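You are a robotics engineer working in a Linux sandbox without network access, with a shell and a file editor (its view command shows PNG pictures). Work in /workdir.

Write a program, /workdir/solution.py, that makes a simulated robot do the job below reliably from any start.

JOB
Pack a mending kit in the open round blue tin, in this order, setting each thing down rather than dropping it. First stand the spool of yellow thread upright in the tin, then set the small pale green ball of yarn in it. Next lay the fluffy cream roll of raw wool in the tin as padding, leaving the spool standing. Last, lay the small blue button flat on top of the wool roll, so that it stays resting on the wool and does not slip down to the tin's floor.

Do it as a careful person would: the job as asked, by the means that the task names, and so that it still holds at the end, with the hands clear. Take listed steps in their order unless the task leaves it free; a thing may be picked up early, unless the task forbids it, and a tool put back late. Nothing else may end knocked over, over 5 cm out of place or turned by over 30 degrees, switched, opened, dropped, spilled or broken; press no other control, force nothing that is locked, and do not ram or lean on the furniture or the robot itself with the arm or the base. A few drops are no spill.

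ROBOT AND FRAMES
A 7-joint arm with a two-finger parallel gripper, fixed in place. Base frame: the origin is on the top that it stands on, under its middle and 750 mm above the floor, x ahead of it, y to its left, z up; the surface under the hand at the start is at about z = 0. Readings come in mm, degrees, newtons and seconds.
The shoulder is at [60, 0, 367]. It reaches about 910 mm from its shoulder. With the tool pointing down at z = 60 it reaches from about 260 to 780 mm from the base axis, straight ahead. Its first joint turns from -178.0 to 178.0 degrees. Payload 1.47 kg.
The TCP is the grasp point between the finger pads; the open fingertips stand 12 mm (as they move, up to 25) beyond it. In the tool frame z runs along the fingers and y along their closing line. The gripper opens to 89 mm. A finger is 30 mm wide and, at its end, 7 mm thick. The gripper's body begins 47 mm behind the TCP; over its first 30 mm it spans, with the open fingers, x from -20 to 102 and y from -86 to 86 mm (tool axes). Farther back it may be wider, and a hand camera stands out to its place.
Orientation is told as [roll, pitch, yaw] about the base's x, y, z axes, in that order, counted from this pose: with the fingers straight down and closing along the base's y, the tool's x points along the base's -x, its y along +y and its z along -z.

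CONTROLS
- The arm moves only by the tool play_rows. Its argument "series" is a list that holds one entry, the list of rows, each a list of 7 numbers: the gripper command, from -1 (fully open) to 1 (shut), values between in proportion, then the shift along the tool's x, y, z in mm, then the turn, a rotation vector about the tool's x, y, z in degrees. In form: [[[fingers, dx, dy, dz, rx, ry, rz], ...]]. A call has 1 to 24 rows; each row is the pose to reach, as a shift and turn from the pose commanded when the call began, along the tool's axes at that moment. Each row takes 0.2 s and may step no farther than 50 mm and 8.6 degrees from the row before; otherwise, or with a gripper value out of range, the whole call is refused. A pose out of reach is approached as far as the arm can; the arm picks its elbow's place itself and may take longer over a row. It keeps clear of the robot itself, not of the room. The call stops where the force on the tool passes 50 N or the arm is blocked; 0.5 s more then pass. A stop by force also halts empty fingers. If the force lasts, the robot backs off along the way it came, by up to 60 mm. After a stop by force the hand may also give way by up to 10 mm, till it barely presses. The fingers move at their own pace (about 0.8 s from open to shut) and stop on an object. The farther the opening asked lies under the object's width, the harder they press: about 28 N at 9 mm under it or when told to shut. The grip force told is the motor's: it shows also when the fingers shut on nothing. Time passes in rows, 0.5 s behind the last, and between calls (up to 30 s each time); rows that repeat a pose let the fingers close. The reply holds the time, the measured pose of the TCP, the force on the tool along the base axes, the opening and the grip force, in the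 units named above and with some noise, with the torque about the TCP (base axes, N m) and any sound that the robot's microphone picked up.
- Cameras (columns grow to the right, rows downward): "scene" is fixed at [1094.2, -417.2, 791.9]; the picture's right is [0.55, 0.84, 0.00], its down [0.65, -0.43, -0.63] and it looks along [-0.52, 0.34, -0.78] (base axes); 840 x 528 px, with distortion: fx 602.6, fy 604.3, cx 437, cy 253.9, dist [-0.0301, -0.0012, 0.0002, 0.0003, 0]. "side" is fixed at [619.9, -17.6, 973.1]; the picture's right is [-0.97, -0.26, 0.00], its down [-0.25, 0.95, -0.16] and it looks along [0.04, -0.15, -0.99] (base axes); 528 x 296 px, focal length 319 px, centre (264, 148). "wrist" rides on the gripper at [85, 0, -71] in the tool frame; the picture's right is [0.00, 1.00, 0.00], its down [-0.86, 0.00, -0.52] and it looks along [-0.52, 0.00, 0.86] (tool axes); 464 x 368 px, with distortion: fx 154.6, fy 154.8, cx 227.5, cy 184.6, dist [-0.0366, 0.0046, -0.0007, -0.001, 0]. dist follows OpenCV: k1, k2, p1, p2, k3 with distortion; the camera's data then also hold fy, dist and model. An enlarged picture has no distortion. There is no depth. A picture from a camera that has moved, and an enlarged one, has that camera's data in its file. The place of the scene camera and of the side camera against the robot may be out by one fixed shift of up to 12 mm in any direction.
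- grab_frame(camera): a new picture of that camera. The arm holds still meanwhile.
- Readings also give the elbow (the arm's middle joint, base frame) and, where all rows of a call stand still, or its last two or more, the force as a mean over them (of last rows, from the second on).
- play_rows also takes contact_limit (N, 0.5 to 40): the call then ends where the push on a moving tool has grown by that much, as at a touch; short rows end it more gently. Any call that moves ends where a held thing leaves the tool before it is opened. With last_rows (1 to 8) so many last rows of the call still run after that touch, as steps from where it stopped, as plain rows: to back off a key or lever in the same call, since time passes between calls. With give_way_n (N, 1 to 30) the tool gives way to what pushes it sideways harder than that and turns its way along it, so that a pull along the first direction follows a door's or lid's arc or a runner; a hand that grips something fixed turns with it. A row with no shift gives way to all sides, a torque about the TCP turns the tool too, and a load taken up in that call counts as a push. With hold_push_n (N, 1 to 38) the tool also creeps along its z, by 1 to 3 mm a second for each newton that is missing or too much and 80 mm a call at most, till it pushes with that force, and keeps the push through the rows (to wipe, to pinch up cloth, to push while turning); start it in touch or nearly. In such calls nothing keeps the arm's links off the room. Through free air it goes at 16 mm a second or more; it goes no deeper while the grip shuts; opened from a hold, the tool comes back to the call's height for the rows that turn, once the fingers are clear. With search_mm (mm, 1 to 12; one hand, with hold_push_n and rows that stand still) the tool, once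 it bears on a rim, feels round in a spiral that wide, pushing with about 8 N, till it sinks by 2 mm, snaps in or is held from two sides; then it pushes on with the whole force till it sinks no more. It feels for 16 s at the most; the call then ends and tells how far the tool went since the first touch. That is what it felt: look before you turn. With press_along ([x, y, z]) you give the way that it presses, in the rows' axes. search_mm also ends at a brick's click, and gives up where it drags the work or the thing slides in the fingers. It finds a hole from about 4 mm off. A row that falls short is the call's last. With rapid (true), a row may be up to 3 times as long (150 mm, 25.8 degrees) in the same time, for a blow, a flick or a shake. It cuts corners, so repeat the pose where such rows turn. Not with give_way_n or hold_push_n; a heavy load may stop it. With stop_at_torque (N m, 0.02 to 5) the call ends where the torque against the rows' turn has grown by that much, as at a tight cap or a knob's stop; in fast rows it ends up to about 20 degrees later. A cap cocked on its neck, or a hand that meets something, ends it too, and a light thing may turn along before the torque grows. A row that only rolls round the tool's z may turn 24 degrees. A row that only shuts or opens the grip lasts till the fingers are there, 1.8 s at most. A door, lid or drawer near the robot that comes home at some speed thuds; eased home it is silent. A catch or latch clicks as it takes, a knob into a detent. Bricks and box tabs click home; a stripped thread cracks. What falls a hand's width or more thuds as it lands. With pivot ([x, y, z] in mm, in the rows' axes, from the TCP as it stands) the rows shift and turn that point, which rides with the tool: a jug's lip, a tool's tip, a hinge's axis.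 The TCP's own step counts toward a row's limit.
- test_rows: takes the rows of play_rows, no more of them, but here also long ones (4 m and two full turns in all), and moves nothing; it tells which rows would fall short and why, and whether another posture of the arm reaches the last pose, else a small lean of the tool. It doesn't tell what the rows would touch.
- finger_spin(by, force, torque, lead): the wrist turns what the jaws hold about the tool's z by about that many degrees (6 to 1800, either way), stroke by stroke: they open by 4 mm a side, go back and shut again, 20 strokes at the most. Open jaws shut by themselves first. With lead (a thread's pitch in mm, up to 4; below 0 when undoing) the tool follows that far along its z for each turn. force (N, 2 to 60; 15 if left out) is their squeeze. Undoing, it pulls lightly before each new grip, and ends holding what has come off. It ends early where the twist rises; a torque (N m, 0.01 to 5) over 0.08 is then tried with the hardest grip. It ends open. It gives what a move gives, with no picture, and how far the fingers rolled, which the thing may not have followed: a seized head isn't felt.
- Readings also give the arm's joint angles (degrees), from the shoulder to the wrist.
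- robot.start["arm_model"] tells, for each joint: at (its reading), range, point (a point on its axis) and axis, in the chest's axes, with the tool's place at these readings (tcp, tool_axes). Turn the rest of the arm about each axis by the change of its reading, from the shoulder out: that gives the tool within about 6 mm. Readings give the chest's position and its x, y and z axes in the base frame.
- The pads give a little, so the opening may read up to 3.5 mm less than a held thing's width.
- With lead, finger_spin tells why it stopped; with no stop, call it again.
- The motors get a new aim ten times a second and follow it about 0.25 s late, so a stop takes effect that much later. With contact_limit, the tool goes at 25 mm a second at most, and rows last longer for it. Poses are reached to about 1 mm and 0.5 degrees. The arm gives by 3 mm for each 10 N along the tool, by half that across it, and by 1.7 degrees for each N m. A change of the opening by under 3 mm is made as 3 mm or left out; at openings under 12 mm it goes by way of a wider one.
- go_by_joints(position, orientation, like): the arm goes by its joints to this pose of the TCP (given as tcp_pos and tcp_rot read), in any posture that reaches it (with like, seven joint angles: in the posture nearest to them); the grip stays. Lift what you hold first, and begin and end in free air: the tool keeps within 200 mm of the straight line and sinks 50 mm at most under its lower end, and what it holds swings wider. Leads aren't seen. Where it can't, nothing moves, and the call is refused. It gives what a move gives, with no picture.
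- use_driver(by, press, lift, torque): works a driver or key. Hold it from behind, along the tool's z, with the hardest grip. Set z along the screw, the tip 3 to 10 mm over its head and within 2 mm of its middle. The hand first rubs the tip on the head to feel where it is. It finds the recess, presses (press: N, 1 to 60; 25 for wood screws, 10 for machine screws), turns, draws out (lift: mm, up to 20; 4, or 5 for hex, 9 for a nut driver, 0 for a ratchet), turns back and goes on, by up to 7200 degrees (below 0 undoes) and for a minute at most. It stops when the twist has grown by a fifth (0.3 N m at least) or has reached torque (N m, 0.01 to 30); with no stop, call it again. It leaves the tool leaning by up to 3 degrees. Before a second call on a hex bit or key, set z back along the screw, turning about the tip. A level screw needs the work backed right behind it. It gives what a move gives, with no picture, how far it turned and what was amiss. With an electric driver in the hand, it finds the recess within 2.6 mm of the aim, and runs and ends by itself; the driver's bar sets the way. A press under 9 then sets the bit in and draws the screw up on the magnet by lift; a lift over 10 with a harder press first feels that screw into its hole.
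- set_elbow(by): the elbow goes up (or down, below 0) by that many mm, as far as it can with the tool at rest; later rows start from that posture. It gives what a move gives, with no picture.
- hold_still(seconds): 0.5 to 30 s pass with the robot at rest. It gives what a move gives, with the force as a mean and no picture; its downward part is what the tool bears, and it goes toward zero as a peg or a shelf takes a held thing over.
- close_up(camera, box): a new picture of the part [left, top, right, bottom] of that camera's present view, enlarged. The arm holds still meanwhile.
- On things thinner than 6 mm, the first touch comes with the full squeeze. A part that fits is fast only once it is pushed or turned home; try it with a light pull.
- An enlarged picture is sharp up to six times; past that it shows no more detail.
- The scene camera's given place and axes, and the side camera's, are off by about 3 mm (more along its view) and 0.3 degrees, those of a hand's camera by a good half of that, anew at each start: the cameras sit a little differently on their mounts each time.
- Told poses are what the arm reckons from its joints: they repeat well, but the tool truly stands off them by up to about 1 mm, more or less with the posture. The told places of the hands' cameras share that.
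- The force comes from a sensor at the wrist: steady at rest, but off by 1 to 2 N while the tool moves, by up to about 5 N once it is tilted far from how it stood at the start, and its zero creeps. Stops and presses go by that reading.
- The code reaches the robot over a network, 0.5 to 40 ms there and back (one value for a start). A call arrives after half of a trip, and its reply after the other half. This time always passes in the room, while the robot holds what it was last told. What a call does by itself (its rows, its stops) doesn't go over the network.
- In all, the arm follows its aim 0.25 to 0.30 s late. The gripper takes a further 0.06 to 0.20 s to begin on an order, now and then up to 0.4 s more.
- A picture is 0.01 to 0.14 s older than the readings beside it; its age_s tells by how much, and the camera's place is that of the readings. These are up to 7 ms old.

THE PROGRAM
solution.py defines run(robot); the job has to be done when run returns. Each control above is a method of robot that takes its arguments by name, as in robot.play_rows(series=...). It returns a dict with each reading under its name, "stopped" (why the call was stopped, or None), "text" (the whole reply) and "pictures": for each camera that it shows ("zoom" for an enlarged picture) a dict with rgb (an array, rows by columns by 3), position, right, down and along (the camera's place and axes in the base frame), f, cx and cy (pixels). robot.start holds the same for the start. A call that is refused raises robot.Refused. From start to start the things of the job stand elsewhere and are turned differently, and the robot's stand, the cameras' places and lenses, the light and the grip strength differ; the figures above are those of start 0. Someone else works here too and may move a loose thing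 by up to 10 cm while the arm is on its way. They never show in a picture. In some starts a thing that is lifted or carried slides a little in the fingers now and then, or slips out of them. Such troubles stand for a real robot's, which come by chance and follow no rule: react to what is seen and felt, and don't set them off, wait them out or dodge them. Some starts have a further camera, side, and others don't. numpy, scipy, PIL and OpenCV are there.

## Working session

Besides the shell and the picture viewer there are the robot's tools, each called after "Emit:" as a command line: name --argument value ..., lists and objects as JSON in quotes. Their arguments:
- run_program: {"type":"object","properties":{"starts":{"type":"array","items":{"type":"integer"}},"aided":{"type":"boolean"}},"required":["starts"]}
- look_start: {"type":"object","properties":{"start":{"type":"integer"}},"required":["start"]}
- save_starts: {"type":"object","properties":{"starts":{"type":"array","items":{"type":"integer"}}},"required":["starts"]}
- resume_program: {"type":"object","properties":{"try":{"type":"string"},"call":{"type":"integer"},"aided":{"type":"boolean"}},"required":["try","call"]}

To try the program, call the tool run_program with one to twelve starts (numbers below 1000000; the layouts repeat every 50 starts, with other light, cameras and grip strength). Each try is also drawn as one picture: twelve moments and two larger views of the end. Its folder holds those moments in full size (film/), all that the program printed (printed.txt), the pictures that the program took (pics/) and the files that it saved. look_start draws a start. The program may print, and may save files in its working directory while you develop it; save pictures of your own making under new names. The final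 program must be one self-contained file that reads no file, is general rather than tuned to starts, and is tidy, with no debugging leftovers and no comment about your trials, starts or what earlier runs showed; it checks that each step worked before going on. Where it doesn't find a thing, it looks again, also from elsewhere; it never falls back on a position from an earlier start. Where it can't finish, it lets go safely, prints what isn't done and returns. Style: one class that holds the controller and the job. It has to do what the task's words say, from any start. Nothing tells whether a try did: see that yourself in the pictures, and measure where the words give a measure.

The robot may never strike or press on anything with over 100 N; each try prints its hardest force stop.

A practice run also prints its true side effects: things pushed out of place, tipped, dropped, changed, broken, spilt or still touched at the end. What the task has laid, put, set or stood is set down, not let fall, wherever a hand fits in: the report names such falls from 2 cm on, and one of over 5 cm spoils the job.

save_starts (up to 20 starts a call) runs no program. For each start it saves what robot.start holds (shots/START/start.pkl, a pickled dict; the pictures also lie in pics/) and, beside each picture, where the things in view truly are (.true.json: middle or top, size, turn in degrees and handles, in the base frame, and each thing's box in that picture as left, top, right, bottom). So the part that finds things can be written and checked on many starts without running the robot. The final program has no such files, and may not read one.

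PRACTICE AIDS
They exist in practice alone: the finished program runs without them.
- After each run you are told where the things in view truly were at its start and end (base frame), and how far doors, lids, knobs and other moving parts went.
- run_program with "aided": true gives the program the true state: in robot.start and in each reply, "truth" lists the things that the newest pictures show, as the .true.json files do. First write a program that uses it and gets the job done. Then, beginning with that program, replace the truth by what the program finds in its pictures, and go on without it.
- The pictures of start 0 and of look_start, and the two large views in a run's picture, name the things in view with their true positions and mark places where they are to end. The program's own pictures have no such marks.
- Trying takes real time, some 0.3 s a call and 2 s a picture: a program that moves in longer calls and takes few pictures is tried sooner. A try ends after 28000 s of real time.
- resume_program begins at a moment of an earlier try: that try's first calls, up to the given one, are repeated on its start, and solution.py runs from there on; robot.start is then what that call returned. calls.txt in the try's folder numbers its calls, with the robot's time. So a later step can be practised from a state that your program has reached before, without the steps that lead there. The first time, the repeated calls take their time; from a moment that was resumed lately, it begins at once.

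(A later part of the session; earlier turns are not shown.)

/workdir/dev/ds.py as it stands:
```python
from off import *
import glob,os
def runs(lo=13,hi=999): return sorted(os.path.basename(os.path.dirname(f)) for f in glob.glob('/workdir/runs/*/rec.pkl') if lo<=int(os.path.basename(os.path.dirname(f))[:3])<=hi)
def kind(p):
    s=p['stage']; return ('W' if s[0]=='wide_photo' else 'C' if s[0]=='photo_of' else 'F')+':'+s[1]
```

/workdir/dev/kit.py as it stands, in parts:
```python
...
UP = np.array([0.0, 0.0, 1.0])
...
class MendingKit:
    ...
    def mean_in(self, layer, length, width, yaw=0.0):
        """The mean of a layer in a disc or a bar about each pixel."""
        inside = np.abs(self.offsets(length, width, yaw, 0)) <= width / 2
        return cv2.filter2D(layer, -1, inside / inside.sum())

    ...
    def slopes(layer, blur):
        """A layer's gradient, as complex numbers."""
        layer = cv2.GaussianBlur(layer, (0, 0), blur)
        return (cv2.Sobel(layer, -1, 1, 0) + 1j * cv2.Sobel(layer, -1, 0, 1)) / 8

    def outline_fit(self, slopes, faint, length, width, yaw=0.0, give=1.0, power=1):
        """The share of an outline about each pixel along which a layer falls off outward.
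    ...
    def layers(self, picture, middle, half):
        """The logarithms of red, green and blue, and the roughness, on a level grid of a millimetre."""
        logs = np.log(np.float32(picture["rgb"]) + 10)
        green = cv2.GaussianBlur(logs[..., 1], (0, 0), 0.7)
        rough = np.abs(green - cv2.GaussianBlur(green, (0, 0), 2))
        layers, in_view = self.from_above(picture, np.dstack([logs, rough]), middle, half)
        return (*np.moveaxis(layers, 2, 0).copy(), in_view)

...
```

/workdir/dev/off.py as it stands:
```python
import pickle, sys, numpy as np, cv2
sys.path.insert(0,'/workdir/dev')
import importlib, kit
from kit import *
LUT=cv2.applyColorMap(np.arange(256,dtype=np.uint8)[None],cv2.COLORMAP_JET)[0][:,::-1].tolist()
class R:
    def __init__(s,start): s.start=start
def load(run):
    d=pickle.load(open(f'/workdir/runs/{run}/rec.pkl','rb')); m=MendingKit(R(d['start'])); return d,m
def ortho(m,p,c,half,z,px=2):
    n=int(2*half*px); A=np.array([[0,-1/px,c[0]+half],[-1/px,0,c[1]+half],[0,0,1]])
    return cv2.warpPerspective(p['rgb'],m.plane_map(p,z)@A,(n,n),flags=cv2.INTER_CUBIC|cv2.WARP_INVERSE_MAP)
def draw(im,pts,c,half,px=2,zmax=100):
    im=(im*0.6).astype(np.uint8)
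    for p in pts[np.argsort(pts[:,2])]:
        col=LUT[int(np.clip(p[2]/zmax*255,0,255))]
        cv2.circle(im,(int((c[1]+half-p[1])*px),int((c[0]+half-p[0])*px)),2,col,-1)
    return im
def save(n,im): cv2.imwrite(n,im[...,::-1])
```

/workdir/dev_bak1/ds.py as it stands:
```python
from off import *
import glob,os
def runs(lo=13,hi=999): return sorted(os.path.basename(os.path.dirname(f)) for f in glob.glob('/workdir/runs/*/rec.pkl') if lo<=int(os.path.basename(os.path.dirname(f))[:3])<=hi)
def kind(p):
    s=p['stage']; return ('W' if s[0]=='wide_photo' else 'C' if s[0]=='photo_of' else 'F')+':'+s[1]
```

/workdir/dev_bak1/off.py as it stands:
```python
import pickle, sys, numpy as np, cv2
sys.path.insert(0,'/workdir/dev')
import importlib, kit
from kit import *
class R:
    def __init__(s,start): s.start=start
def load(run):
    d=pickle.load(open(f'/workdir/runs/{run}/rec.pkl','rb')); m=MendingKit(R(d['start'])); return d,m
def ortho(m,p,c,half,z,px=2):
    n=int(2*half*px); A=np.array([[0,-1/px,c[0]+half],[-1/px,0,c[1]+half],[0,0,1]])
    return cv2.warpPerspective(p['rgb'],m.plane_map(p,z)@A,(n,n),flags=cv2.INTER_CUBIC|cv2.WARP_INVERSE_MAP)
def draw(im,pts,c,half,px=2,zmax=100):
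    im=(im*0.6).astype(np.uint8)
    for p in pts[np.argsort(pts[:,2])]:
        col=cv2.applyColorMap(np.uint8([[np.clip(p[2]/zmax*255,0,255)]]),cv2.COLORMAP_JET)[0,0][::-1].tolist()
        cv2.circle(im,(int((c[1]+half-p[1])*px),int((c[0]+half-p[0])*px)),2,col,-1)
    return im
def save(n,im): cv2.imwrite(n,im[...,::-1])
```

```bash
cd /workdir; cat dev/part_c.py dev/part_d.py; cat dev/dbg.py; cat dev/build.sh; cat dev/show.py
```

```text
    # ------------------------------------------------------------------ choosing grips and places

    def grip_option(self, name, thing, cost, point, axes, gap, yaw, tilt):
        """A grip at a pose, with its cost and the balls (its load) that cover the thing once it is held."""
        _, width, height = SIZE[name]
        centres = [13 * UP, 30 * UP] if name == "spool" else [height / 2 * UP]
        if name == "wool":
            centres += [centres[0] + s * self.unit(thing["yaw"]) for s in (-29, -15, 15, 29)]
        load = [[*axes.T @ (thing["at"] + c - point), 0, 0, 0, width / 2] for c in centres]
        load = [[x, abs(y), *rest] for x, y, *rest in load]
        roll = self.wrapped(yaw - self.outward(point))
        cost += (tilt / (22 if tilt > 0 else 15)) ** 2 + abs(roll) / 200
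        cost += 4 * sum(self.apart(point, failed["point"]) < 15 and np.abs(axes - failed["axes"]).max() < 0.3
                        for failed in self.failed_grips)
        foot = self.tilted(yaw, tilt).T @ (thing["at"] - point) * [1, 0, 1]
        return dict(name=name, cost=cost, point=point, axes=axes, gap=gap, roll=roll, tilt=tilt, foot=foot,
                    parts=self.hand(gap), load=np.array(load, np.float32))

    def pinch_point(self, spot, axes, gap, above, bite):
        """The TCP at which the pads stop `above` a spot and are centred on it `bite` higher up."""
        sign = 1 if axes[2, 0] >= 0 else -1
        slope = max(abs(axes[2, 0] / axes[2, 2]), 1e-3)
        inset = (min(bite / slope, 30 * np.hypot(1, slope) - bite * slope) - bite * slope) / 2
        corner = axes @ [-15 * sign, 0, self.tip(gap)]
        return spot - corner - sign * inset * self.unit(self.heading(axes[:, 0])) + above * UP

    def wool_grips(self, thing):
        """The ways to take the wool roll across its width."""
        for flip, skew, tilt, sideways, shift, room in itertools.product(
                (0, 180), (0, -10, 10, -20, 20, -30, 30), (0, 8, 16, 24, 30, 36, 42), (0, -8, 8),
                (-14, 0, 8, 16), (20, 12)):
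            yaw = thing["yaw"] + flip + skew
            gap = 39 / np.cos(np.radians(skew)) + 32 * np.tan(np.radians(abs(skew))) + room
            axes = self.tilted(yaw, tilt, sideways)
            point = self.pinch_point(thing["at"] + shift * self.unit(yaw - skew), axes, 39, 2 + abs(sideways) / 2, 9)
            # A tilted hand only fits into the tin if little of the roll sticks out ahead of it.
            cost = ((shift - 0.4 * tilt) / 9) ** 2 + (skew / 14) ** 2 + abs(sideways) / 2 + (20 - room) / 5
            if abs(self.wrapped(yaw - self.outward(thing["at"]))) <= 160:
                yield self.grip_option("wool", thing, cost, point, axes, gap, yaw, tilt)

    def round_grips(self, name, thing):
        """The ways to take a round thing, from any side."""
        at, tilts = thing["at"], [tilt for tilt in TILTS if tilt >= LEAST_TILT[name]]
        for yaw, tilt in itertools.product(self.outward(at) + np.arange(-160, 161, 8), tilts):
            axes = self.tilted(yaw, tilt)
            if name == "button":
                choices = [((34 - gap) ** 2 / 12, self.pinch_point(at, axes, 22, 0, 1.4), gap) for gap in (34, 30, 27)]
            elif name == "ball":
                choices = [((52 - gap) / 4, self.pinch_point(at, axes, 25, 3, 11), gap) for gap in (52, 45)]
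            else:
                # The nearer the pads' corners are to the spool's top, the farther the hand reaches.
                bites = ((0, 4, 4), (1, 7, 11), (3, 9, 17), (12, 11, 19.5), (30, 12.5, 22))
                choices = [(cost + (44 - gap) / 4, at + 41 * UP - axes @ [x * np.clip(tilt / 30, -1, 1), 0, z], gap)
                           for cost, x, z in bites for gap in (44, 38)]
            for cost, point, gap in choices:
                yield self.grip_option(name, thing, cost, point, axes, gap, yaw, tilt)

    def spots(self, name):
        """Where a thing could go, and with which yaw of the hand, each with a cost."""
        if name == "button":
            wool = self.packed["wool"]
            for shift, flip, skew in itertools.product((0, -7, 7, -14, 14), (0, 180), range(-90, 90, 15)):
                spot = wool["at"] + shift * self.unit(wool["yaw"]) + SIZE["wool"][2] * UP
                yield spot, wool["yaw"] + flip + skew, abs(shift) / 3 + abs(skew) / 15
            return
        out, best = self.outward(self.tin), self.beside(self.tin, *BEST_SPOT[name])
        for x, y in itertools.product(range(-144, 145, 12), repeat=2):
            spot = best + [x, y, TIN_FLOOR]
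            if self.apart(spot, self.tin) < TIN_RADIUS - 25:
                # The wool needs a lane through the middle, which the spool and the ball have to leave free.
                in_lane = min(max(0, 57 - self.apart(spot, self.tin)) ** 2 / 40, 12)
                for roll in range(-150, 151, 15):
                    crosswise = 4 * abs(np.sin(np.radians(roll)))
                    yield spot, out + roll, np.hypot(x, y) / 8 + (crosswise if name == "wool" else in_lane)

    def places(self):
        """All the ways to set the held thing down at the tilt at which it was taken."""
        held, shut = self.held, self.state["finger_gap"]
        gap = max(shut, SIZE[held["name"]][1]) + 10
        parts = np.vstack([self.hand(gap), self.hand(shut)[:2], held["load"]])
        for spot, yaw, cost in self.spots(held["name"]):
            roll = self.wrapped(yaw - self.outward(self.tin))
            if abs(roll) <= 160:
                axes = self.tilted(yaw, held["tilt"])
                yield dict(cost=cost + abs(roll - held["roll"]) / 200, point=spot - axes @ held["foot"], axes=axes,
                           gap=gap, parts=parts, load=held["load"], spot=spot, yaw=yaw)

    # ------------------------------------------------------------------ looking for things

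    def look_at(self, point, yaw, back, height):
        """A wide picture of a point from some way behind it."""
        self.look_down(point * LEVEL - back * self.unit(yaw) + height * UP, yaw)
        return self.wide_photo()

    def find_tin(self):
        """Find the tin where the fixed cameras show it, or else by looking all around."""
        around = [SHOULDER + 560 * self.unit(angle) for angle in (0, -35, -70, 35, 70)]
        leads = [self.spot_tin(picture, around[0], 450) for camera, picture in self.robot.start["pictures"].items()
                 if camera != "wrist"]
        for lead in [lead for lead in leads if lead is not None] + around:
            self.overview = self.look_at(lead, self.outward(lead), 150, SEARCH_HEIGHT)
            tin = self.spot_tin(self.overview, lead, 260)
            if tin is not None:
                return tin
        raise RuntimeError("the tin was not found")

    def true_up_camera(self):
        """Measure the tin from two opposite sides; half of the difference is the camera's own error."""
        places = []
        for turn in (80, -100):
            picture = self.look_at(self.tin, self.outward(self.tin) + turn, 120, VIEW_HEIGHT + 20)
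            places.append(self.spot_tin(picture, self.tin, 20))
        if all(place is not None for place in places) and self.apart(*places) < 20:
            self.lens_error = np.array([picture["right"], picture["down"]]) @ (places[1] - places[0]) / 2
            self.tin = np.mean(places, axis=0)

    def sees_past_tin(self, lens, point):
        """Whether the tin's wall leaves the sight of a point on the table, or on the tin's floor, free."""
        sight = np.linspace(point, point + (lens - point) * TIN_HEIGHT / lens[2], 10)
        return np.abs(self.apart(sight, self.tin) - TIN_RADIUS).min() > 16

    def study(self, name, guess, recentre=True):
        """Look closely at where a thing should be; if it is near there, map what stands around it."""
        out = self.outward(guess)
        steps = [(-110, 0), (-70, 70), (-70, -70), (-170, 0), (0, 90), (0, -90)]
        if name != "spool":  # a spool's thread only shows from the side
            steps += [(-40, 0), (0, 0), (20, 0)]
        lenses = [self.beside(guess, *step) + VIEW_HEIGHT * UP for step in steps]
        for lens in sorted(lenses, key=lambda lens: not self.sees_past_tin(lens, guess))[:4]:
            wide = self.look_at(lens, out, 0, VIEW_HEIGHT)
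            for rough in self.sightings(name, wide, guess * LEVEL, 130):
                close = self.photo_of(rough["at"], 85)
                thing = self.spot(name, close, rough["at"], 15)
                if thing and thing["sure"]:
                    if recentre and self.apart(thing["at"], guess) > 40:
                        return self.study(name, thing["at"], False) or self.study(name, guess, False)
                    self.map_clutter(name, thing, wide, close)
                    return thing
        return None

    def leads(self, name):
        """Places to look for a thing: where it was last, and what looks like it in views from all around the tin."""
        if name in self.last_seen:
            yield self.last_seen[name]
        yield from (thing["at"] for thing in self.sightings(name, self.overview, self.tin, 400))
        for step in ((0, 0), (190, -60), (50, -220), (90, 200), (210, -240), (250, 120), (-130, -120), (-130, 150)):
            middle = self.beside(self.tin, *step)
            picture = self.look_at(middle, self.outward(middle), 150, SEARCH_HEIGHT)
            yield from (thing["at"] for thing in self.sightings(name, picture, middle, 400))

    def find(self, name):
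        """Follow up the leads to a thing until a close look shows it."""
        tried = []
        for lead in self.leads(name):
            if all(self.apart(lead, place) > 30 for place in tried):
                tried.append(lead)
                thing = self.study(name, lead)
                if thing:
                    return thing
        raise RuntimeError(f"the {name} was not found")

    def in_place(self, name, thing):
        """Whether a thing is as the job wants it, and the spool leaves room for what follows it."""
        if name == "spool" and "ball" not in self.packed and self.apart(thing["at"], self.tin) < 40:
            return False
        if name != "button":
            return self.in_tin(thing["at"])
        wool = self.packed.get("wool")
        return bool(wool) and all(abs((thing["at"] - wool["at"]) @ self.unit(wool["yaw"] + turn)) < most
                                  for turn, most in ((0, 30), (90, 11)))

    def inspect(self):
        """Measure the tin and what is in it, and strike off whatever is not as it should be."""
        tin = self.spot_tin(self.look_at(self.tin, self.outward(self.tin), 130, VIEW_HEIGHT), self.tin, 130)
        self.tin = self.find_tin() if tin is None else tin
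        picture = self.photo_of(self.tin + 20 * UP, 105)
        for name in [name for name in STEPS if name in self.packed]:
            floor = (TIN_FLOOR + (SIZE["wool"][2] if name == "button" else 0)) * UP
            thing = (self.spot(name, picture, self.packed[name]["at"] * LEVEL + floor, 14, least=0.65)
                     or self.spot(name, picture, self.tin + floor, 90))
            if thing and self.in_place(name, thing):
                self.packed[name] = thing
            else:
                self.last_seen[name] = (thing or self.packed[name])["at"]
                del self.packed[name]

    # ------------------------------------------------------------------ the job

    def holding(self):
        """Whether the fingers still stand as wide as the thing that they took."""
        if not self.held:
            return False
        least, most = HELD_GAP[self.held["name"]]
        return least < self.state["finger_gap"] < most

    def approach(self, way):
        """Bring the open fingers down a way in, as far as the camera still sees the thing; False if stopped."""
        self.set_gap(way["gap"])
        if not self.travel(way["corners"][-1], way["axes"]):
            return False
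        self.way = way
        lens = way["axes"] @ LENS
        hover = max(way["point"][2] + 40, SIZE[way["name"]][2] + np.hypot(*lens[:2]) - lens[2])
        return self.follow(hover, step=5, rest=3, contact_limit=4.0)

    def grasp(self, way):
        """Go down the last part of a way, shut the fingers and lift a little; False if nothing is in them."""
        point = way["point"]
        if not self.follow(point[2] + 5, step=3, rest=1, contact_limit=4.0):
            return False
        if way["name"] == "button":
            touch = self.touch_down(point, way["axes"], 4)
            if touch is None or touch > point[2] + 3:
                return False
            point = point * LEVEL + (touch + 0.2) * UP
            self.move(point, way["axes"], rest=2)
        elif not self.move(point, way["axes"], step=1.5, rest=2, contact_limit=4.0):
            return False
        self.fingers(0)
        self.held = way
        if self.holding():
            self.follow(point[2] + 12, step=4)
        return self.holding()

    def pick(self, name, thing):
        """Take a thing by the best grip there is room for; False if that failed or the thing has been moved."""
        seen_twice = name in self.last_seen and self.apart(self.last_seen[name], thing["at"]) < 5
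        self.last_seen[name] = thing["at"]
        grips = self.wool_grips(thing) if name == "wool" else self.round_grips(name, thing)
        way = self.best_way(grips, self.obstacles())
        if not way and seen_twice:
            raise RuntimeError(f"the {name} is out of reach")
        if not way or way["least"] < -4:
            return False
        arrived = self.approach(way)
        if arrived and not (seen_twice or self.spot(name, self.photo_of(thing["at"], 60), thing["at"], 10)):
            return False
        if not (arrived and self.grasp(way)):
            self.failed_grips.append(way)
        return self.holding()

    def carry(self, way):
        """Carry the held thing over to another way down, as low as there is room; False if it is lost."""
        height = SAFE_HEIGHT
        if self.way:
            parts = np.vstack([self.hand(self.state["finger_gap"]), way["load"]])
            cloud = np.vstack(self.obstacles())
            for level in np.arange(way["point"][2] + 125, SAFE_HEIGHT, 25):
                route = self.route(*((self.on_way(end, level), end["axes"]) for end in (self.way, way)), 15)
                if all(self.clearance(*pose, parts, cloud) > 15 and self.spare_reach(*pose) > 3 for pose in route):
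                    height = level
                    break
            if not self.follow(height):
                return False
            self.way = None
        if not self.move(self.on_way(way, height), way["axes"], step=25, rest=3):
            return False
        self.way = way
        return self.holding()

    def set_down(self, way, early):
        """Lower the held thing until it touches, and let go; False if it does not, or over `early` too high."""
        point = way["point"]
        if not self.follow(point[2] + 45):
            return False
        self.follow(point[2] + 14, step=3, contact_limit=3.0)
        touch = self.touch_down(point, way["axes"], 10)
        if touch is None or touch > point[2] + early or not self.holding():
            return False
        self.held = None
        self.fingers(way["gap"])
        self.follow(touch + 30, step=5)
        return True

    def tin_stays(self):
        """Whether the hand camera shows the tin where it was measured."""
        tin = self.spot_tin(self.photo_of(self.tin + TIN_HEIGHT * UP, 150), self.tin, 110, least=0.3)
        return tin is not None and self.apart(tin, self.tin) < 10

    def put(self, name):
        """Set the held thing in its place; after a failure, look at the tin again."""
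        seen_twice = False
        for _ in range(4):
            if name == "button" and "wool" not in self.packed:
                return
            way = self.best_way(self.places(), self.obstacles(without="wool" if name == "button" else None), keep=15)
            if not way or way["least"] < -3:
                return
            if self.carry(way) and (seen_twice or self.tin_stays()) and self.set_down(way, 16 if seen_twice else 6):
                self.packed[name] = dict(at=way["spot"], yaw=way["yaw"])
            if not self.holding():
                return
            tin = self.tin
            self.inspect()
            seen_twice = self.apart(tin, self.tin) < 5

    def free_hand(self):
        """Set what is still held back where it was taken, or open the fingers if it is gone."""
        if self.holding():
            self.failed_grips.append(self.held)
            self.rise()
            if not (self.carry(self.held) and self.set_down(self.held, 40)) and self.holding():
                raise RuntimeError(f"the {self.held['name']} could not be set down")
        if self.held:
            self.last_seen[self.held["name"]] = self.pose()[0] * LEVEL
            self.fingers(max(self.held["gap"], self.state["finger_gap"] + 10))
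            self.held = None

    def pack(self, name):
        """One try at one step of the job."""
        thing = self.find(name)
        if self.in_place(name, thing):
            self.packed[name] = thing
            return
        picked = self.pick(name, thing)
        if picked:
            self.put(name)
        self.free_hand()
        if picked:
            self.inspect()

    def run(self):
        """Do the steps in their order, going back to any that a look into the tin shows undone."""
        tries = dict.fromkeys(STEPS, 0)
        try:
            self.tin = self.find_tin()
            self.true_up_camera()
            while len(self.packed) < len(STEPS):
                name = next(name for name in STEPS if name not in self.packed)
                tries[name] += 1
                if tries[name] > 7:
                    raise RuntimeError(f"too many tries with the {name}")
                self.pack(name)
        except (RuntimeError, self.robot.Refused) as trouble:
            print("Stopped:", trouble)
            with contextlib.suppress(RuntimeError, self.robot.Refused):
                self.free_hand()
        self.rise()
        for name, step in STEPS.items():
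            if name not in self.packed:
                print("Not done:", step)


def run(robot):
    MendingKit(robot).run()


import pickle, time
NAMES={'spool':'thread spool','ball':'small green yarn ball','wool':'roll of raw wool','button':'button','tin':'bobbin tin'}
class Debug(MendingKit):
    def __init__(s,robot):
        super().__init__(robot); s.pics=[]; s.joints=[]; s.true={}; s.log=[]; s.calls=[]; s.learn(robot.start); s.stage=''
    def learn(s,o):
        for k,n in NAMES.items():
            c=[t for t in o.get('truth',[]) if t['name']==n]
            if k=='spool' and k in s.true:
                if not hasattr(s,'others'): pass
                tin=s.tin0; a=np.radians(tin['yaw']); R=np.array([[np.cos(a),np.sin(a)],[-np.sin(a),np.cos(a)]])
                c=[t for t in c if min(np.hypot(*(R@(np.array(t['centre'][:2])-tin['centre'][:2])-q)) for q in ((170,5),(170,105)))>3 or t['centre'][2]>24]
            if c and k in s.true and not (s.held and s.held['name']==k) and np.linalg.norm(np.subtract(c[0]['centre'],s.true[k]['centre']))>3: s.say('MOVED',k,s.true[k]['centre'],c[0]['centre'],c[0].get('tilt'),'tcp',s.state['tcp_pos'])
            if c: s.true[k]=c[0]
        if not hasattr(s,'tin0') and 'tin' in s.true: s.tin0=s.true['tin']
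    def say(s,*a):
        s.log.append(' '.join(str(np.round(x,1) if isinstance(x,(np.ndarray,float)) else x) for x in (s.state['time_s'],)+a))
    def play(s,path,**k):
        ok=super().play(path,**k); s.learn(s.state)
        import sys; f=sys._getframe(1); st=[]
        while f and len(st)<4: st.append(f.f_code.co_name); f=f.f_back
        s.joints.append('%.1f %s %s %s'%(s.state['time_s'],np.round(s.state['joint angles']).astype(int).tolist(),np.round(s.state['tcp_pos']).astype(int).tolist(),'/'.join(st[1:])))
        if s.held and s.held['name'] in s.true and any(t['name']==NAMES[s.held['name']] for t in s.state.get('truth',[])):
            t=s.true[s.held['name']]; p,a=s.pose(); rel=a.T@(t['centre']-p); t=dict(t,tilt=(t.get('tilt') or 0) if s.way else 0)
            if getattr(s,'rel',None) is not None and (np.linalg.norm(rel-s.rel[0])>2.5 or abs((t.get('tilt') or 0)-s.rel[1])>3): s.say('SLIDE',s.held['name'],s.rel[0],'->',rel,'tilt',s.rel[1],t.get('tilt'),'gap',s.state['finger_gap'],'tcp',p)
            s.rel=(rel,t.get('tilt') or 0)
        if not s.held: s.rel=None
        if s.state['stopped']:
            if not(k.get('contact_limit')==2.0 and 'changed by' in s.state['stopped']): s.say('STOP',s.state['tcp_pos'],s.state['force'],s.state['stopped'][:60])
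        elif 'out of reach' in s.state['text']: s.say('SHORT',[l for l in s.state['text'].split('\n') if 'out of reach' in l][0][-110:])
        return ok
    def photo(s,box):
        o=s.robot.close_up(camera='wrist',box=[int(b) for b in box]); s.learn(o); p=o['pictures']['zoom']; p=dict(p,position=p['position']-s.lens_error@[p['right'],p['down']])
        import sys; f=sys._getframe(1); st=[]
        while f and len(st)<4: st.append(f.f_code.co_name); f=f.f_back
        p.update(truth=dict(s.true),stage=st,tcp=s.pose(),gap=s.state['finger_gap'],idx=len(s.pics),held=s.held and s.held['name'],item=s.stage,time=s.state['time_s']); s.pics.append(p); return p
    def as_thing(s,name):
        t=s.true.get(name)
        if not t: return None
        c=np.array(t['centre'],float); lying=name=='spool' and t['tilt']>45
        z=c[2]-(14 if lying else SIZE[name][2]/2); z=0 if z<2 else 4 if z<8 else z
        return dict(at=c*LEVEL+z*UP,yaw=t.get('yaw',0),lying=lying)
    def sightings(s,name,picture,near,reach,**k):
        t=s.as_thing(name); t0=time.process_time(); f=super().sightings(name,picture,near,reach,**k); r=f[0] if f else None
        s.say('  spot',name,'pic',picture.get('idx'),reach,*([r['at'],round(r['yaw']),'sure'*bool(r['sure']),'n',len(f)] if r else ['NONE']),*(['err',(r['at']-t['at'])[:2]] if r and t else ['true',t['at']] if t else []),'cpu',time.process_time()-t0)
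        return f
    def spot_tin(s,picture,near,reach,**k):
        t=s.true.get('tin'); t=None if not t else np.array(t['centre'])*LEVEL
        r=super().spot_tin(picture,near,reach,**k)
        s.say('  tin pic',picture.get('idx'),reach,'NONE' if r is None else r,'err',None if r is None or t is None else (r-t)[:2])
        return r
    def true_up_camera(s):
        super().true_up_camera(); s.say('  lens error',s.lens_error)
    def map_clutter(s,name,thing,wide,close):
        super().map_clutter(name,thing,wide,close); s.calls.append(('map',name,thing,wide['idx'],s.clutter,s.tall))
    def tall_things(s,point):
        s.tall=super().tall_things(point); return s.tall
    def find(s,name):
        s.stage=name; return super().find(name)
    def best_way(s,options,clouds,**k):
        t=time.process_time(); w=super().best_way(options,clouds,**k)
        if w:
            y,l=s.yaw_and_lean(w['axes'])
            s.say('way',s.stage,'yaw-out %.0f lean %.0f gap %.0f cost %.1f total %.1f least %.1f spare %.0f'%(s.wrapped(y-s.outward(w['point'])),np.linalg.norm(l),w['gap'],w['cost'],w['total'],w['least'],s.spare_reach(w['point'],w['axes'])),w['point'],'lift %.0f back %.0f'%(w['corners'][1][2]-w['point'][2],np.linalg.norm(w['corners'][2]-w['corners'][1])),'cpu %.1f'%(time.process_time()-t),[len(c) for c in clouds])
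        else: s.say('NO WAY')
        return w
    def pick(s,name,thing):
        r=super().pick(name,thing); s.say('PICK',name,r,'gap',s.state['finger_gap'],s.brief(name)); return r
    def brief(s,name):
        t=s.true.get(name); return (t['centre'],t.get('yaw'),t.get('tilt')) if t else ''
    def put(s,name):
        super().put(name); r=name in s.packed; s.say('PUT',s.stage,r,s.packed.get(s.stage,{}).get('at'),s.brief(s.stage)); return r
    def touch_down(s,point,*a,**k):
        r=super().touch_down(point,*a,**k); s.say('touch',None if r is None else r-point[2]); return r
    def inspect(s):
        r=super().inspect(); s.say('INSPECT',list(s.packed)); return r
def run(robot):
    d=Debug(robot)
    try: d.run()
    finally:
        open('joints.txt','w').write('\n'.join(d.joints)+'\n'); open('log.txt','w').write('\n'.join(d.log)+'\n'); pickle.dump(dict(pics=d.pics,calls=d.calls,start=robot.start),open('rec.pkl','wb'))
#!/bin/bash
# usage: build.sh debug|final
cd /workdir
cat dev/part_a.py dev/part_b.py dev/part_v.py dev/part_c.py dev/part_d.py > dev/kit.py
cp dev/kit.py solution.py
case $1 in debug) cat dev/dbg.py >> solution.py;; esac
[ -n "$2" ] && cat dev/$2 >> solution.py
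python3 -m py_compile solution.py
from ds import *
# show.py run cols idx...
d,m=load(sys.argv[1]); cols=int(sys.argv[2]); idx=list(map(int,sys.argv[3:]))
ims=[]
for i in idx:
    im=np.zeros((374,464,3),np.uint8); r=d['pics'][i]['rgb'][:374,:464]; im[:r.shape[0],:r.shape[1]]=r
    cv2.putText(im,f"{i} {kind(d['pics'][i])}",(4,14),0,0.5,(0,255,255),1); ims.append(im)
while len(ims)%cols: ims.append(ims[0]*0)
save('/workdir/dev/m1.png',np.vstack([np.hstack(ims[k:k+cols]) for k in range(0,len(ims),cols)]))
```

```bash
cd /workdir/dev; timeout 60 python3 show.py 035_start160 4 43 51 53 60 61 62 63 64 65 66 70 71; sed -n '/^3[2-7][0-9]\./p' ../runs/035_start160/joints.txt; tail -5 ../runs/035_start160/log.txt; cat ../runs/035_start160/printed.txt
```

```text
321.1 [47, -47, -10, 160, -14, 35, 10] [349, 218, 365] move/travel/look_down
322.6 [45, -47, -17, 160, -15, 35, 2] [376, 179, 365] move/stereo_steps/tall_things
324.2 [46, -61, -9, 166, -14, 44, 10] [312, 190, 366] move/stereo_steps/tall_things
341.1 [30, 9, 6, 121, 5, 47, 124] [458, 304, 250] move/travel/approach
342.1 [30, 9, 6, 121, 6, 47, 123] [457, 305, 250] move/travel/approach
347.5 [33, 22, 3, 125, 8, 29, 121] [457, 306, 131] move/follow/approach
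351.3 [33, 32, 3, 124, 9, 21, 119] [458, 305, 67] move/follow/approach
354.4 [34, 38, 3, 122, 9, 16, 119] [458, 306, 30] move/follow/grasp
356.6 [33, 38, 4, 122, 9, 16, 118] [458, 306, 27] move/touch_down/touch_down
357.8 [33, 38, 4, 122, 9, 17, 118] [457, 305, 27] move/grasp/pick
359.3 [33, 38, 4, 122, 9, 17, 118] [457, 305, 27] grasp/pick/pick
360.5 [34, 36, 3, 123, 9, 17, 119] [457, 306, 38] move/follow/grasp
361.7 [33, 32, 3, 124, 9, 21, 118] [457, 306, 66] move/<genexpr>/follow
362.5 [34, 32, 3, 124, 9, 21, 119] [458, 305, 66] move/<genexpr>/follow
364.2 [35, 16, 1, 124, 8, 36, 121] [457, 305, 176] move/follow/carry
366.7 [32, 28, 11, 106, -4, 47, 71] [468, 376, 176] move/carry/put
368.3 [32, 28, 11, 106, -4, 47, 71] [468, 376, 176] free_hand/pack/run
369.3 [32, 21, 11, 103, -2, 57, 70] [468, 375, 249] move/rise/travel
373.4 [39, -12, 10, 160, 16, 2, -12] [356, 312, 246] move/travel/look_down
375.6 [36, -17, 10, 164, 15, 2, -11] [360, 278, 246] move/travel/look_down
377.3 [13, -10, 40, 155, 0, 2, 12] [343, 355, 246] move/travel/look_down
379.4 [44, -8, -6, 154, 32, 4, -37] [437, 252, 244] move/travel/look_down
401.9   spot button pic 74 400 NONE cpu 0.7
405.6   spot button pic 75 400 NONE cpu 0.7
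409.1   spot button pic 76 400 NONE cpu 0.8
412.9   spot button pic 77 400 NONE cpu 0.7
416.3   spot button pic 78 400 NONE cpu 0.7
Stopped: the button was not found
Not done: lay the blue button on the wool
```

View /workdir/dev/m1.png

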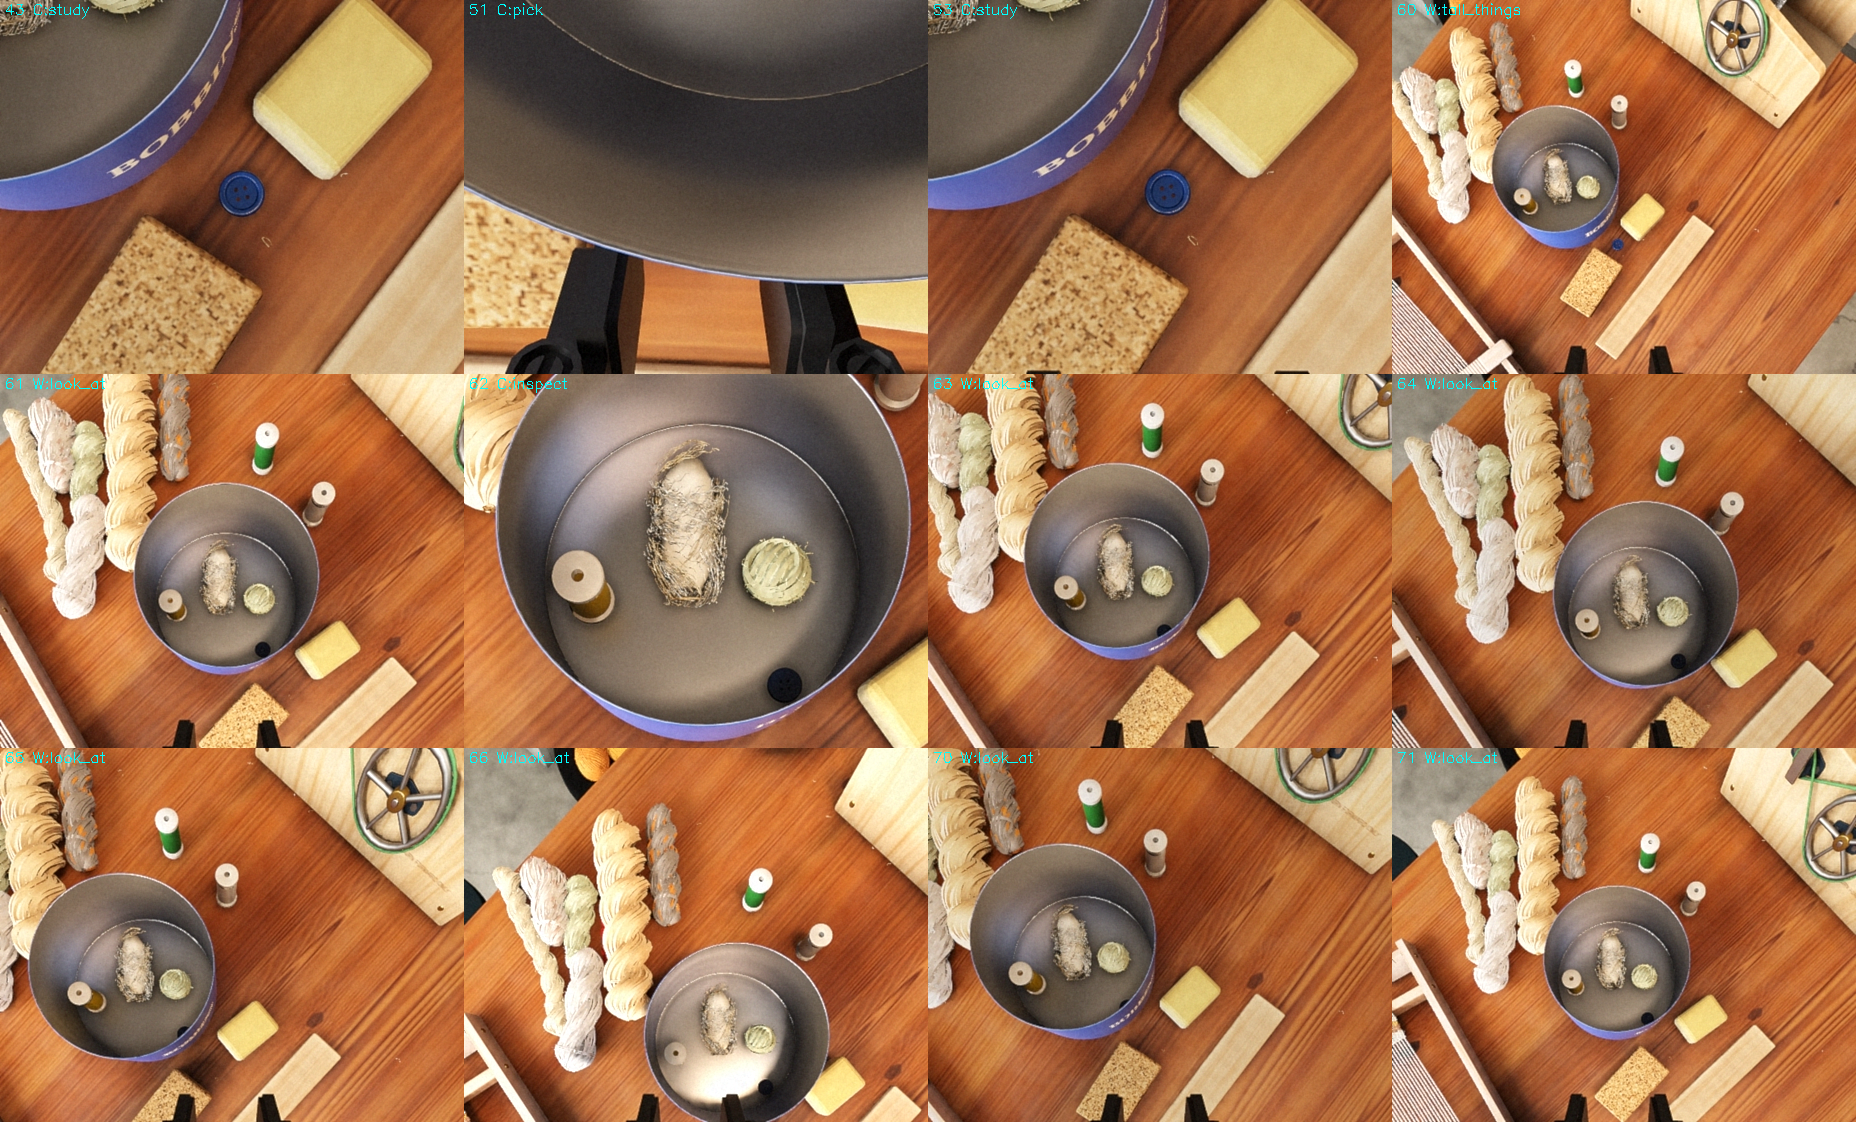

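```bash
cd /workdir/dev; grep -n -i "left the tool" ../runs/035_start160/calls.txt | head; sed -n '168,182p' ../runs/035_start160/calls.txt | cut -c1-220; wc -l ../runs/035_start160/calls.txt; cat ds.py; grep -l "left the tool" ../runs/*/log.txt | while read f; do echo $f; grep "left the tool" $f; done
```

```text
168 322.7 s close_up
169 324.2 s play_rows
170 324.3 s close_up
171 341.1 s play_rows
172 342.1 s play_rows
173 347.5 s play_rows
174 351.3 s play_rows
175 354.4 s play_rows
176 356.6 s play_rows
177 357.8 s play_rows
178 359.3 s play_rows
179 360.5 s play_rows
180 361.7 s play_rows
181 362.5 s play_rows
182 364.2 s play_rows
220 ../runs/035_start160/calls.txt
from off import *
import glob,os
def runs(lo=13,hi=999): return sorted(os.path.basename(os.path.dirname(f)) for f in glob.glob('/workdir/runs/*/rec.pkl') if lo<=int(os.path.basename(os.path.dirname(f))[:3])<=hi)
def kind(p):
    s=p['stage']; return ('W' if s[0]=='wide_photo' else 'C' if s[0]=='photo_of' else 'F')+':'+s[1]
../runs/010_start36/log.txt
256.2 STOP [407.3, 292.5, 36.8] [0.4, 0.0, -0.2] stopped in row 3: the held thing left the tool; the commanded pose is 
304.3 STOP [435.6, 344.7, 179.2] [0.2, 0.4, -0.1] stopped in row 8: the held thing left the tool; the commanded pose is 
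../runs/012_start1/log.txt
93.6 STOP [678.2, 168.1, 37.7] [0.1, 0.6, -0.1] stopped in row 3: the held thing left the tool; the commanded pose is 
../runs/035_start160/log.txt
366.7 STOP [468.1, 375.8, 176.2] [-0.2, -0.5, -0.2] stopped in row 11: the held thing left the tool; the command
```

```bash
cd /workdir/dev; cat z5.py; cat z11.py; ls -la *.pkl
```

```text
from ds import *
from multiprocessing import Pool
cv2.setNumThreads(1)
name=sys.argv[1]; data=[o for o in pickle.load(open('cache2.pkl','rb')) if o['name']==name]
class M(MendingKit):
    def ball(self, red, green, blue, rough, mix):
        greenness = 2 * green - 1.25 * red - 0.75 * blue
        ring = np.uint8(np.abs(np.abs(self.offsets(0, 0, 0, 31)) - 30) < 1)
        greener = self.mean_in(greenness, 26, 26) - cv2.dilate(self.mean_in(greenness, 10, 10), ring)
        pale = self.mean_in(self.ramp(np.abs(green - blue) + 2 * np.abs(red - green), 1.0, 0.7), 36, 36)
        slopes = self.slopes(mix[0]*red+mix[1]*green+mix[2]*blue, 1.3)
        weight = self.ramp(pale, 0.6, 0.94) * self.ramp(greener, -0.08, 0.05)
        return [self.outline_fit(slopes, 0.04, length, 41, yaw, give=1.2) * weight
                for length, yaw in ((41, 0), (47, 0), (47, 45), (47, 90), (47, 135))]
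m=M(R({}))
V={'now':lambda L:getattr(m,'match_'+name)(*L)}
if name=='ball' and len(sys.argv)>2: V.update({str(x):(lambda L,x=x:m.ball(*L,x)) for x in ((-5,9,-3),(-5,7.5,-1.5))})
def one(o):
    mid=o['near']+OUTLINE_HEIGHT[name]*UP; reach=o['reach']
    *L,iv=m.layers(o['p'],mid,reach+55)
    off=m.offsets(0,0,0,reach+55); ok=iv*(np.abs(off)<=reach)
    if o['t'] is None: dist=np.abs(off)*0+999
    else: q=o['t']-o['near']; dist=np.abs(off-(q[0]+1j*q[1]))
    r={}
    for k,f in V.items():
        s=np.array(f(L)).max(0)*ok
        r[k]=(float((s*(dist<12)).max()),float((s*(dist>30)).max()))
    return r
with Pool(2) as P: res=P.map(one,data,8)
pickle.dump([(o['run'],o['k'],o['p']['idx'],r) for o,r in zip(data,res)],open(f'z5_{name}.pkl','wb'))
for kk in sorted({o['k'] for o in data}):
    for v in V:
        a=np.array([r[v] for o,r in zip(data,res) if o['k']==kk])
        print('%-14s %-16s n %3d true'%(kk,v,len(a)),np.percentile(a[:,0],[0,3,10,50]).round(2),'false',np.percentile(a[:,1],[50,90,97,100]).round(2))
from ds import *
import re
from multiprocessing import Pool
cv2.setNumThreads(1)
def one(r):
    d,m=load(r); log=open(f'/workdir/runs/{r}/log.txt').read().split('\n'); out=[]
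    t=[re.search(r'tin pic \S+ 20 \[\s*([-\d.]+)\s+([-\d.]+)',l) for l in log]; t=[[float(g[1]),float(g[2]),0] for g in t if g]
    if not t: return []
    m.tin=np.mean(t,0); puts=[]; last=None
    for l in log:
        g=re.match(r'[\d.]+ way (\w+) yaw-out (\S+) .*spare \S+ \[\s*([-\d.]+)\s+([-\d.]+)',l)
        if g: last=float(g[2])+m.outward(np.array([float(g[3]),float(g[4]),0]))
        g=re.match(r'([\d.]+) PUT (\w+) True \[\s*([-\d.]+)\s+([-\d.]+)\s+([-\d.]+)',l)
        if g: puts.append((float(g[1]),g[2],np.array([float(g[k]) for k in (3,4,5)]),last))
    for p in d['pics']:
        if kind(p)=='C:inspect':
            now={n:(at,y) for t,n,at,y in puts if t<p.get('time',0)}
            for n,(at,y) in now.items():
                s=m.spot(n,p,at,14,least=0.65)
                *L,iv=m.layers(p,at+OUTLINE_HEIGHT[n]*UP,69); sc=np.array(getattr(m,'match_'+n)(*L)).max(0)[55:84,55:84].max()
                out.append((n,r,p['idx'],sc,m.apart(s['at'],at) if s else 99,abs((s['yaw']-y+90)%180-90) if s and n=='wool' else 0))
    return out
with Pool(2) as P: res=sum(P.map(one,runs(20),1),[])
for n in STEPS:
    v=[x for x in res if x[0]==n]; a=np.array([x[3:] for x in v])
    print(n,len(v),'score',np.percentile(a[:,0],[0,2,10,50]).round(2),'off',np.percentile(a[:,1],[50,90,98,100]).round(1),'yaw',np.percentile(a[:,2],[50,90,98,100]).round(0))
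    for k in (3,4): print('   ',[(x[1],x[2],round(float(x[k]),2)) for x in sorted(v,key=lambda x:x[k] if k==3 else -x[k])[:4]])
-rw-r--r-- 1 agent agent 230871577 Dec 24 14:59 cache.pkl
-rw-r--r-- 1 agent agent 404132100 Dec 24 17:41 cache2.pkl
-rw-r--r-- 1 agent agent  13682750 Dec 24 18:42 grips.pkl
-rw-r--r-- 1 agent agent 245020579 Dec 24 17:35 intin.pkl
-rw-r--r-- 1 agent agent  82358796 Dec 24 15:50 wool.pkl
-rw-r--r-- 1 agent agent     45764 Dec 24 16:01 yel.pkl
-rw-r--r-- 1 agent agent     38698 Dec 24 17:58 z5_ball.pkl
-rw-r--r-- 1 agent agent     17813 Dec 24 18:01 z5_button.pkl
-rw-r--r-- 1 agent agent     19868 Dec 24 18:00 z5_spool.pkl
-rw-r--r-- 1 agent agent     17252 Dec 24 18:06 z5_wool.pkl
```

```bash
cd /workdir/dev; cat > z12.py <<'E'
from ds import *
d,m=load('035_start160'); m.tin=np.array([470.9,431.9,0])
t=np.array([463,349,4.])
for i in range(61,79):
    p=d['pics'][i]
    *L,iv=m.layers(p,t+3*UP,40); r,g,b,ro=L
    out=m.outline_fit(m.slopes(b-r,0.8),0.08,22,22,give=0.8)[30:51,30:51]
    k=np.unravel_index(out.argmax(),out.shape); k=(k[0]+30,k[1]+30)
    o2=m.outline_fit(m.slopes(-r,0.8),0.08,22,22,give=0.8)[30:51,30:51]
    o3=m.outline_fit(m.slopes(b-2*r,0.8),0.08,22,22,give=0.8)[30:51,30:51]
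    print(i,kind(p),'fit %.2f dark %.2f mix %.2f'%(out.max(),o2.max(),o3.max()),'b-r %.2f'%m.mean_in(b-r,20,20)[k],[int(np.exp(m.mean_in(x,16,16)[k])-10) for x in (r,g,b)],[int(np.exp(x[k[0]+18,k[1]])-10) for x in (r,g,b)])
E
OMP_NUM_THREADS=1 timeout 100 python3 z12.py; cat off.py; grep -n -B3 -A25 "left the tool" ../runs/010_start36/log.txt | head -70
```

```text
61 W:look_at fit 0.37 dark 0.77 mix 0.79 b-r 0.11 [19, 18, 23] [140, 120, 101]
62 C:inspect fit 0.46 dark 0.79 mix 0.83 b-r 0.18 [16, 17, 23] [170, 151, 128]
63 W:look_at fit 0.41 dark 0.53 mix 0.61 b-r 0.21 [55, 53, 73] [122, 105, 90]
64 W:look_at fit 0.38 dark 0.68 mix 0.73 b-r 0.15 [13, 14, 20] [168, 148, 127]
65 W:look_at fit 0.27 dark 0.40 mix 0.47 b-r 0.07 [96, 83, 104] [108, 95, 80]
66 W:look_at fit 0.21 dark 0.65 mix 0.69 b-r 0.07 [16, 15, 19] [254, 252, 232]
67 W:look_at fit 0.24 dark 0.27 mix 0.35 b-r 0.06 [102, 84, 107] [91, 80, 70]
68 W:look_at fit 0.43 dark 0.58 mix 0.66 b-r 0.20 [30, 29, 41] [113, 98, 84]
69 W:look_at fit 0.22 dark 0.22 mix 0.31 b-r 0.08 [59, 51, 76] [55, 58, 101]
70 W:look_at fit 0.26 dark 0.29 mix 0.36 b-r 0.06 [97, 79, 103] [89, 78, 66]
71 W:look_at fit 0.42 dark 0.68 mix 0.73 b-r 0.20 [23, 24, 34] [139, 121, 103]
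72 W:look_at fit 0.09 dark -0.01 mix 0.03 b-r -0.11 [228, 218, 204] [233, 226, 216]
73 W:look_at fit 0.22 dark 0.31 mix 0.39 b-r 0.00 [79, 64, 79] [88, 74, 61]
74 W:look_at fit 0.36 dark 0.69 mix 0.73 b-r 0.28 [9, 9, 17] [237, 227, 217]
75 W:look_at fit 0.20 dark 0.29 mix 0.19 b-r -0.09 [26, 16, 24] [78, 67, 56]
76 W:look_at fit 0.12 dark 0.01 mix 0.01 b-r -0.07 [218, 216, 206] [113, 101, 85]
77 W:look_at fit 0.27 dark 0.23 mix 0.36 b-r 0.41 [73, 75, 124] [114, 101, 85]
78 W:look_at fit 0.38 dark 0.51 mix 0.58 b-r 0.29 [39, 40, 56] [105, 94, 82]
import pickle, sys, numpy as np, cv2
sys.path.insert(0,'/workdir/dev')
import importlib, kit
from kit import *
LUT=cv2.applyColorMap(np.arange(256,dtype=np.uint8)[None],cv2.COLORMAP_JET)[0][:,::-1].tolist()
class R:
    def __init__(s,start): s.start=start
def load(run):
    d=pickle.load(open(f'/workdir/runs/{run}/rec.pkl','rb')); m=MendingKit(R(d['start'])); return d,m
def ortho(m,p,c,half,z,px=2):
    n=int(2*half*px); A=np.array([[0,-1/px,c[0]+half],[-1/px,0,c[1]+half],[0,0,1]])
    return cv2.warpPerspective(p['rgb'],m.plane_map(p,z)@A,(n,n),flags=cv2.INTER_CUBIC|cv2.WARP_INVERSE_MAP)
def draw(im,pts,c,half,px=2,zmax=100):
    im=(im*0.6).astype(np.uint8)
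    for p in pts[np.argsort(pts[:,2])]:
        col=LUT[int(np.clip(p[2]/zmax*255,0,255))]
        cv2.circle(im,(int((c[1]+half-p[1])*px),int((c[0]+half-p[0])*px)),2,col,-1)
    return im
def save(n,im): cv2.imwrite(n,im[...,::-1])
26-230.8 way button yaw-out 56 lean 18 gap 30 cost 2.3 total 10.7 least 2.1 spare 159 [407.7 293.   28.9] lift 40 back 0 cpu 7.4 [4182, 526]
27-252.6 STOP [407.7, 292.5, 28.4] [0.4, 0.5, -0.1] stopped in row 10: the force on the tool changed by as much as was ask
28-252.6 touch 0.0
29:256.2 STOP [407.3, 292.5, 36.8] [0.4, 0.0, -0.2] stopped in row 3: the held thing left the tool; the commanded pose is 
30-256.2 PICK button False gap 0.0 ([413.0, 291.0, 2.0], -172.0, 0)
31-268.8 way button yaw-out 104 lean 32 gap 30 cost 4.0 total 8.9 least 4.1 spare 202 [414.4 289.9  29.6] lift 40 back 35 cpu 9.4 [3937, 527]
32-294.6 STOP [414.2, 290.2, 29.2] [0.2, 0.4, 0.9] stopped in row 9: the force on the tool changed by as much as was aske
33-294.6 touch 0.1
34-298.4 PICK button True gap 21.1 ([412.0, 292.0, 13.0], -165.0, 0)
35-298.4 way button yaw-out 0 lean 32 gap 31 cost 0.0 total 0.1 least 20.0 spare 218 [446.2 460.   54.6] lift 12 back 0 cpu 0.1 [3181, 527]
36:304.3 STOP [435.6, 344.7, 179.2] [0.2, 0.4, -0.1] stopped in row 8: the held thing left the tool; the commanded pose is 
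37-304.3 PUT button False None ([398.0, 248.0, 12.0], 86.0, 92)
38-315.3 way button yaw-out 8 lean 18 gap 34 cost 0.7 total 1.8 least 7.1 spare 122 [405.  294.2  53.9] lift 12 back 35 cpu 4.1 [3944, 537]
39-332.7 touch None
40-332.7 PICK button False gap 34.0 ([403.0, 292.0, 11.0], -94.0, 90)
41-342.4 way button yaw-out 0 lean 18 gap 34 cost 0.7 total 1.9 least 7.6 spare 121 [405.3 293.9  53.9] lift 12 back 35 cpu 4.9 [4505, 529]
42-360.3 touch None
43-360.3 PICK button False gap 34.0 ([403.0, 292.0, 11.0], -94.0, 90)
44-369.5 way button yaw-out 0 lean 18 gap 34 cost 0.7 total 1.9 least 7.6 spare 121 [405.3 293.9  53.9] lift 12 back 35 cpu 4.4 [4153, 534]
45-386.7 touch None
46-386.7 PICK button False gap 34.0 ([403.0, 292.0, 11.0], -94.0, 90)
47-395.9 way button yaw-out 0 lean 18 gap 34 cost 0.7 total 1.9 least 7.6 spare 121 [405.3 293.9  53.9] lift 12 back 35 cpu 4.8 [4203, 528]
48-413.4 touch None
49-413.4 PICK button False gap 34.0 ([403.0, 292.0, 11.0], -94.0, 90)
```

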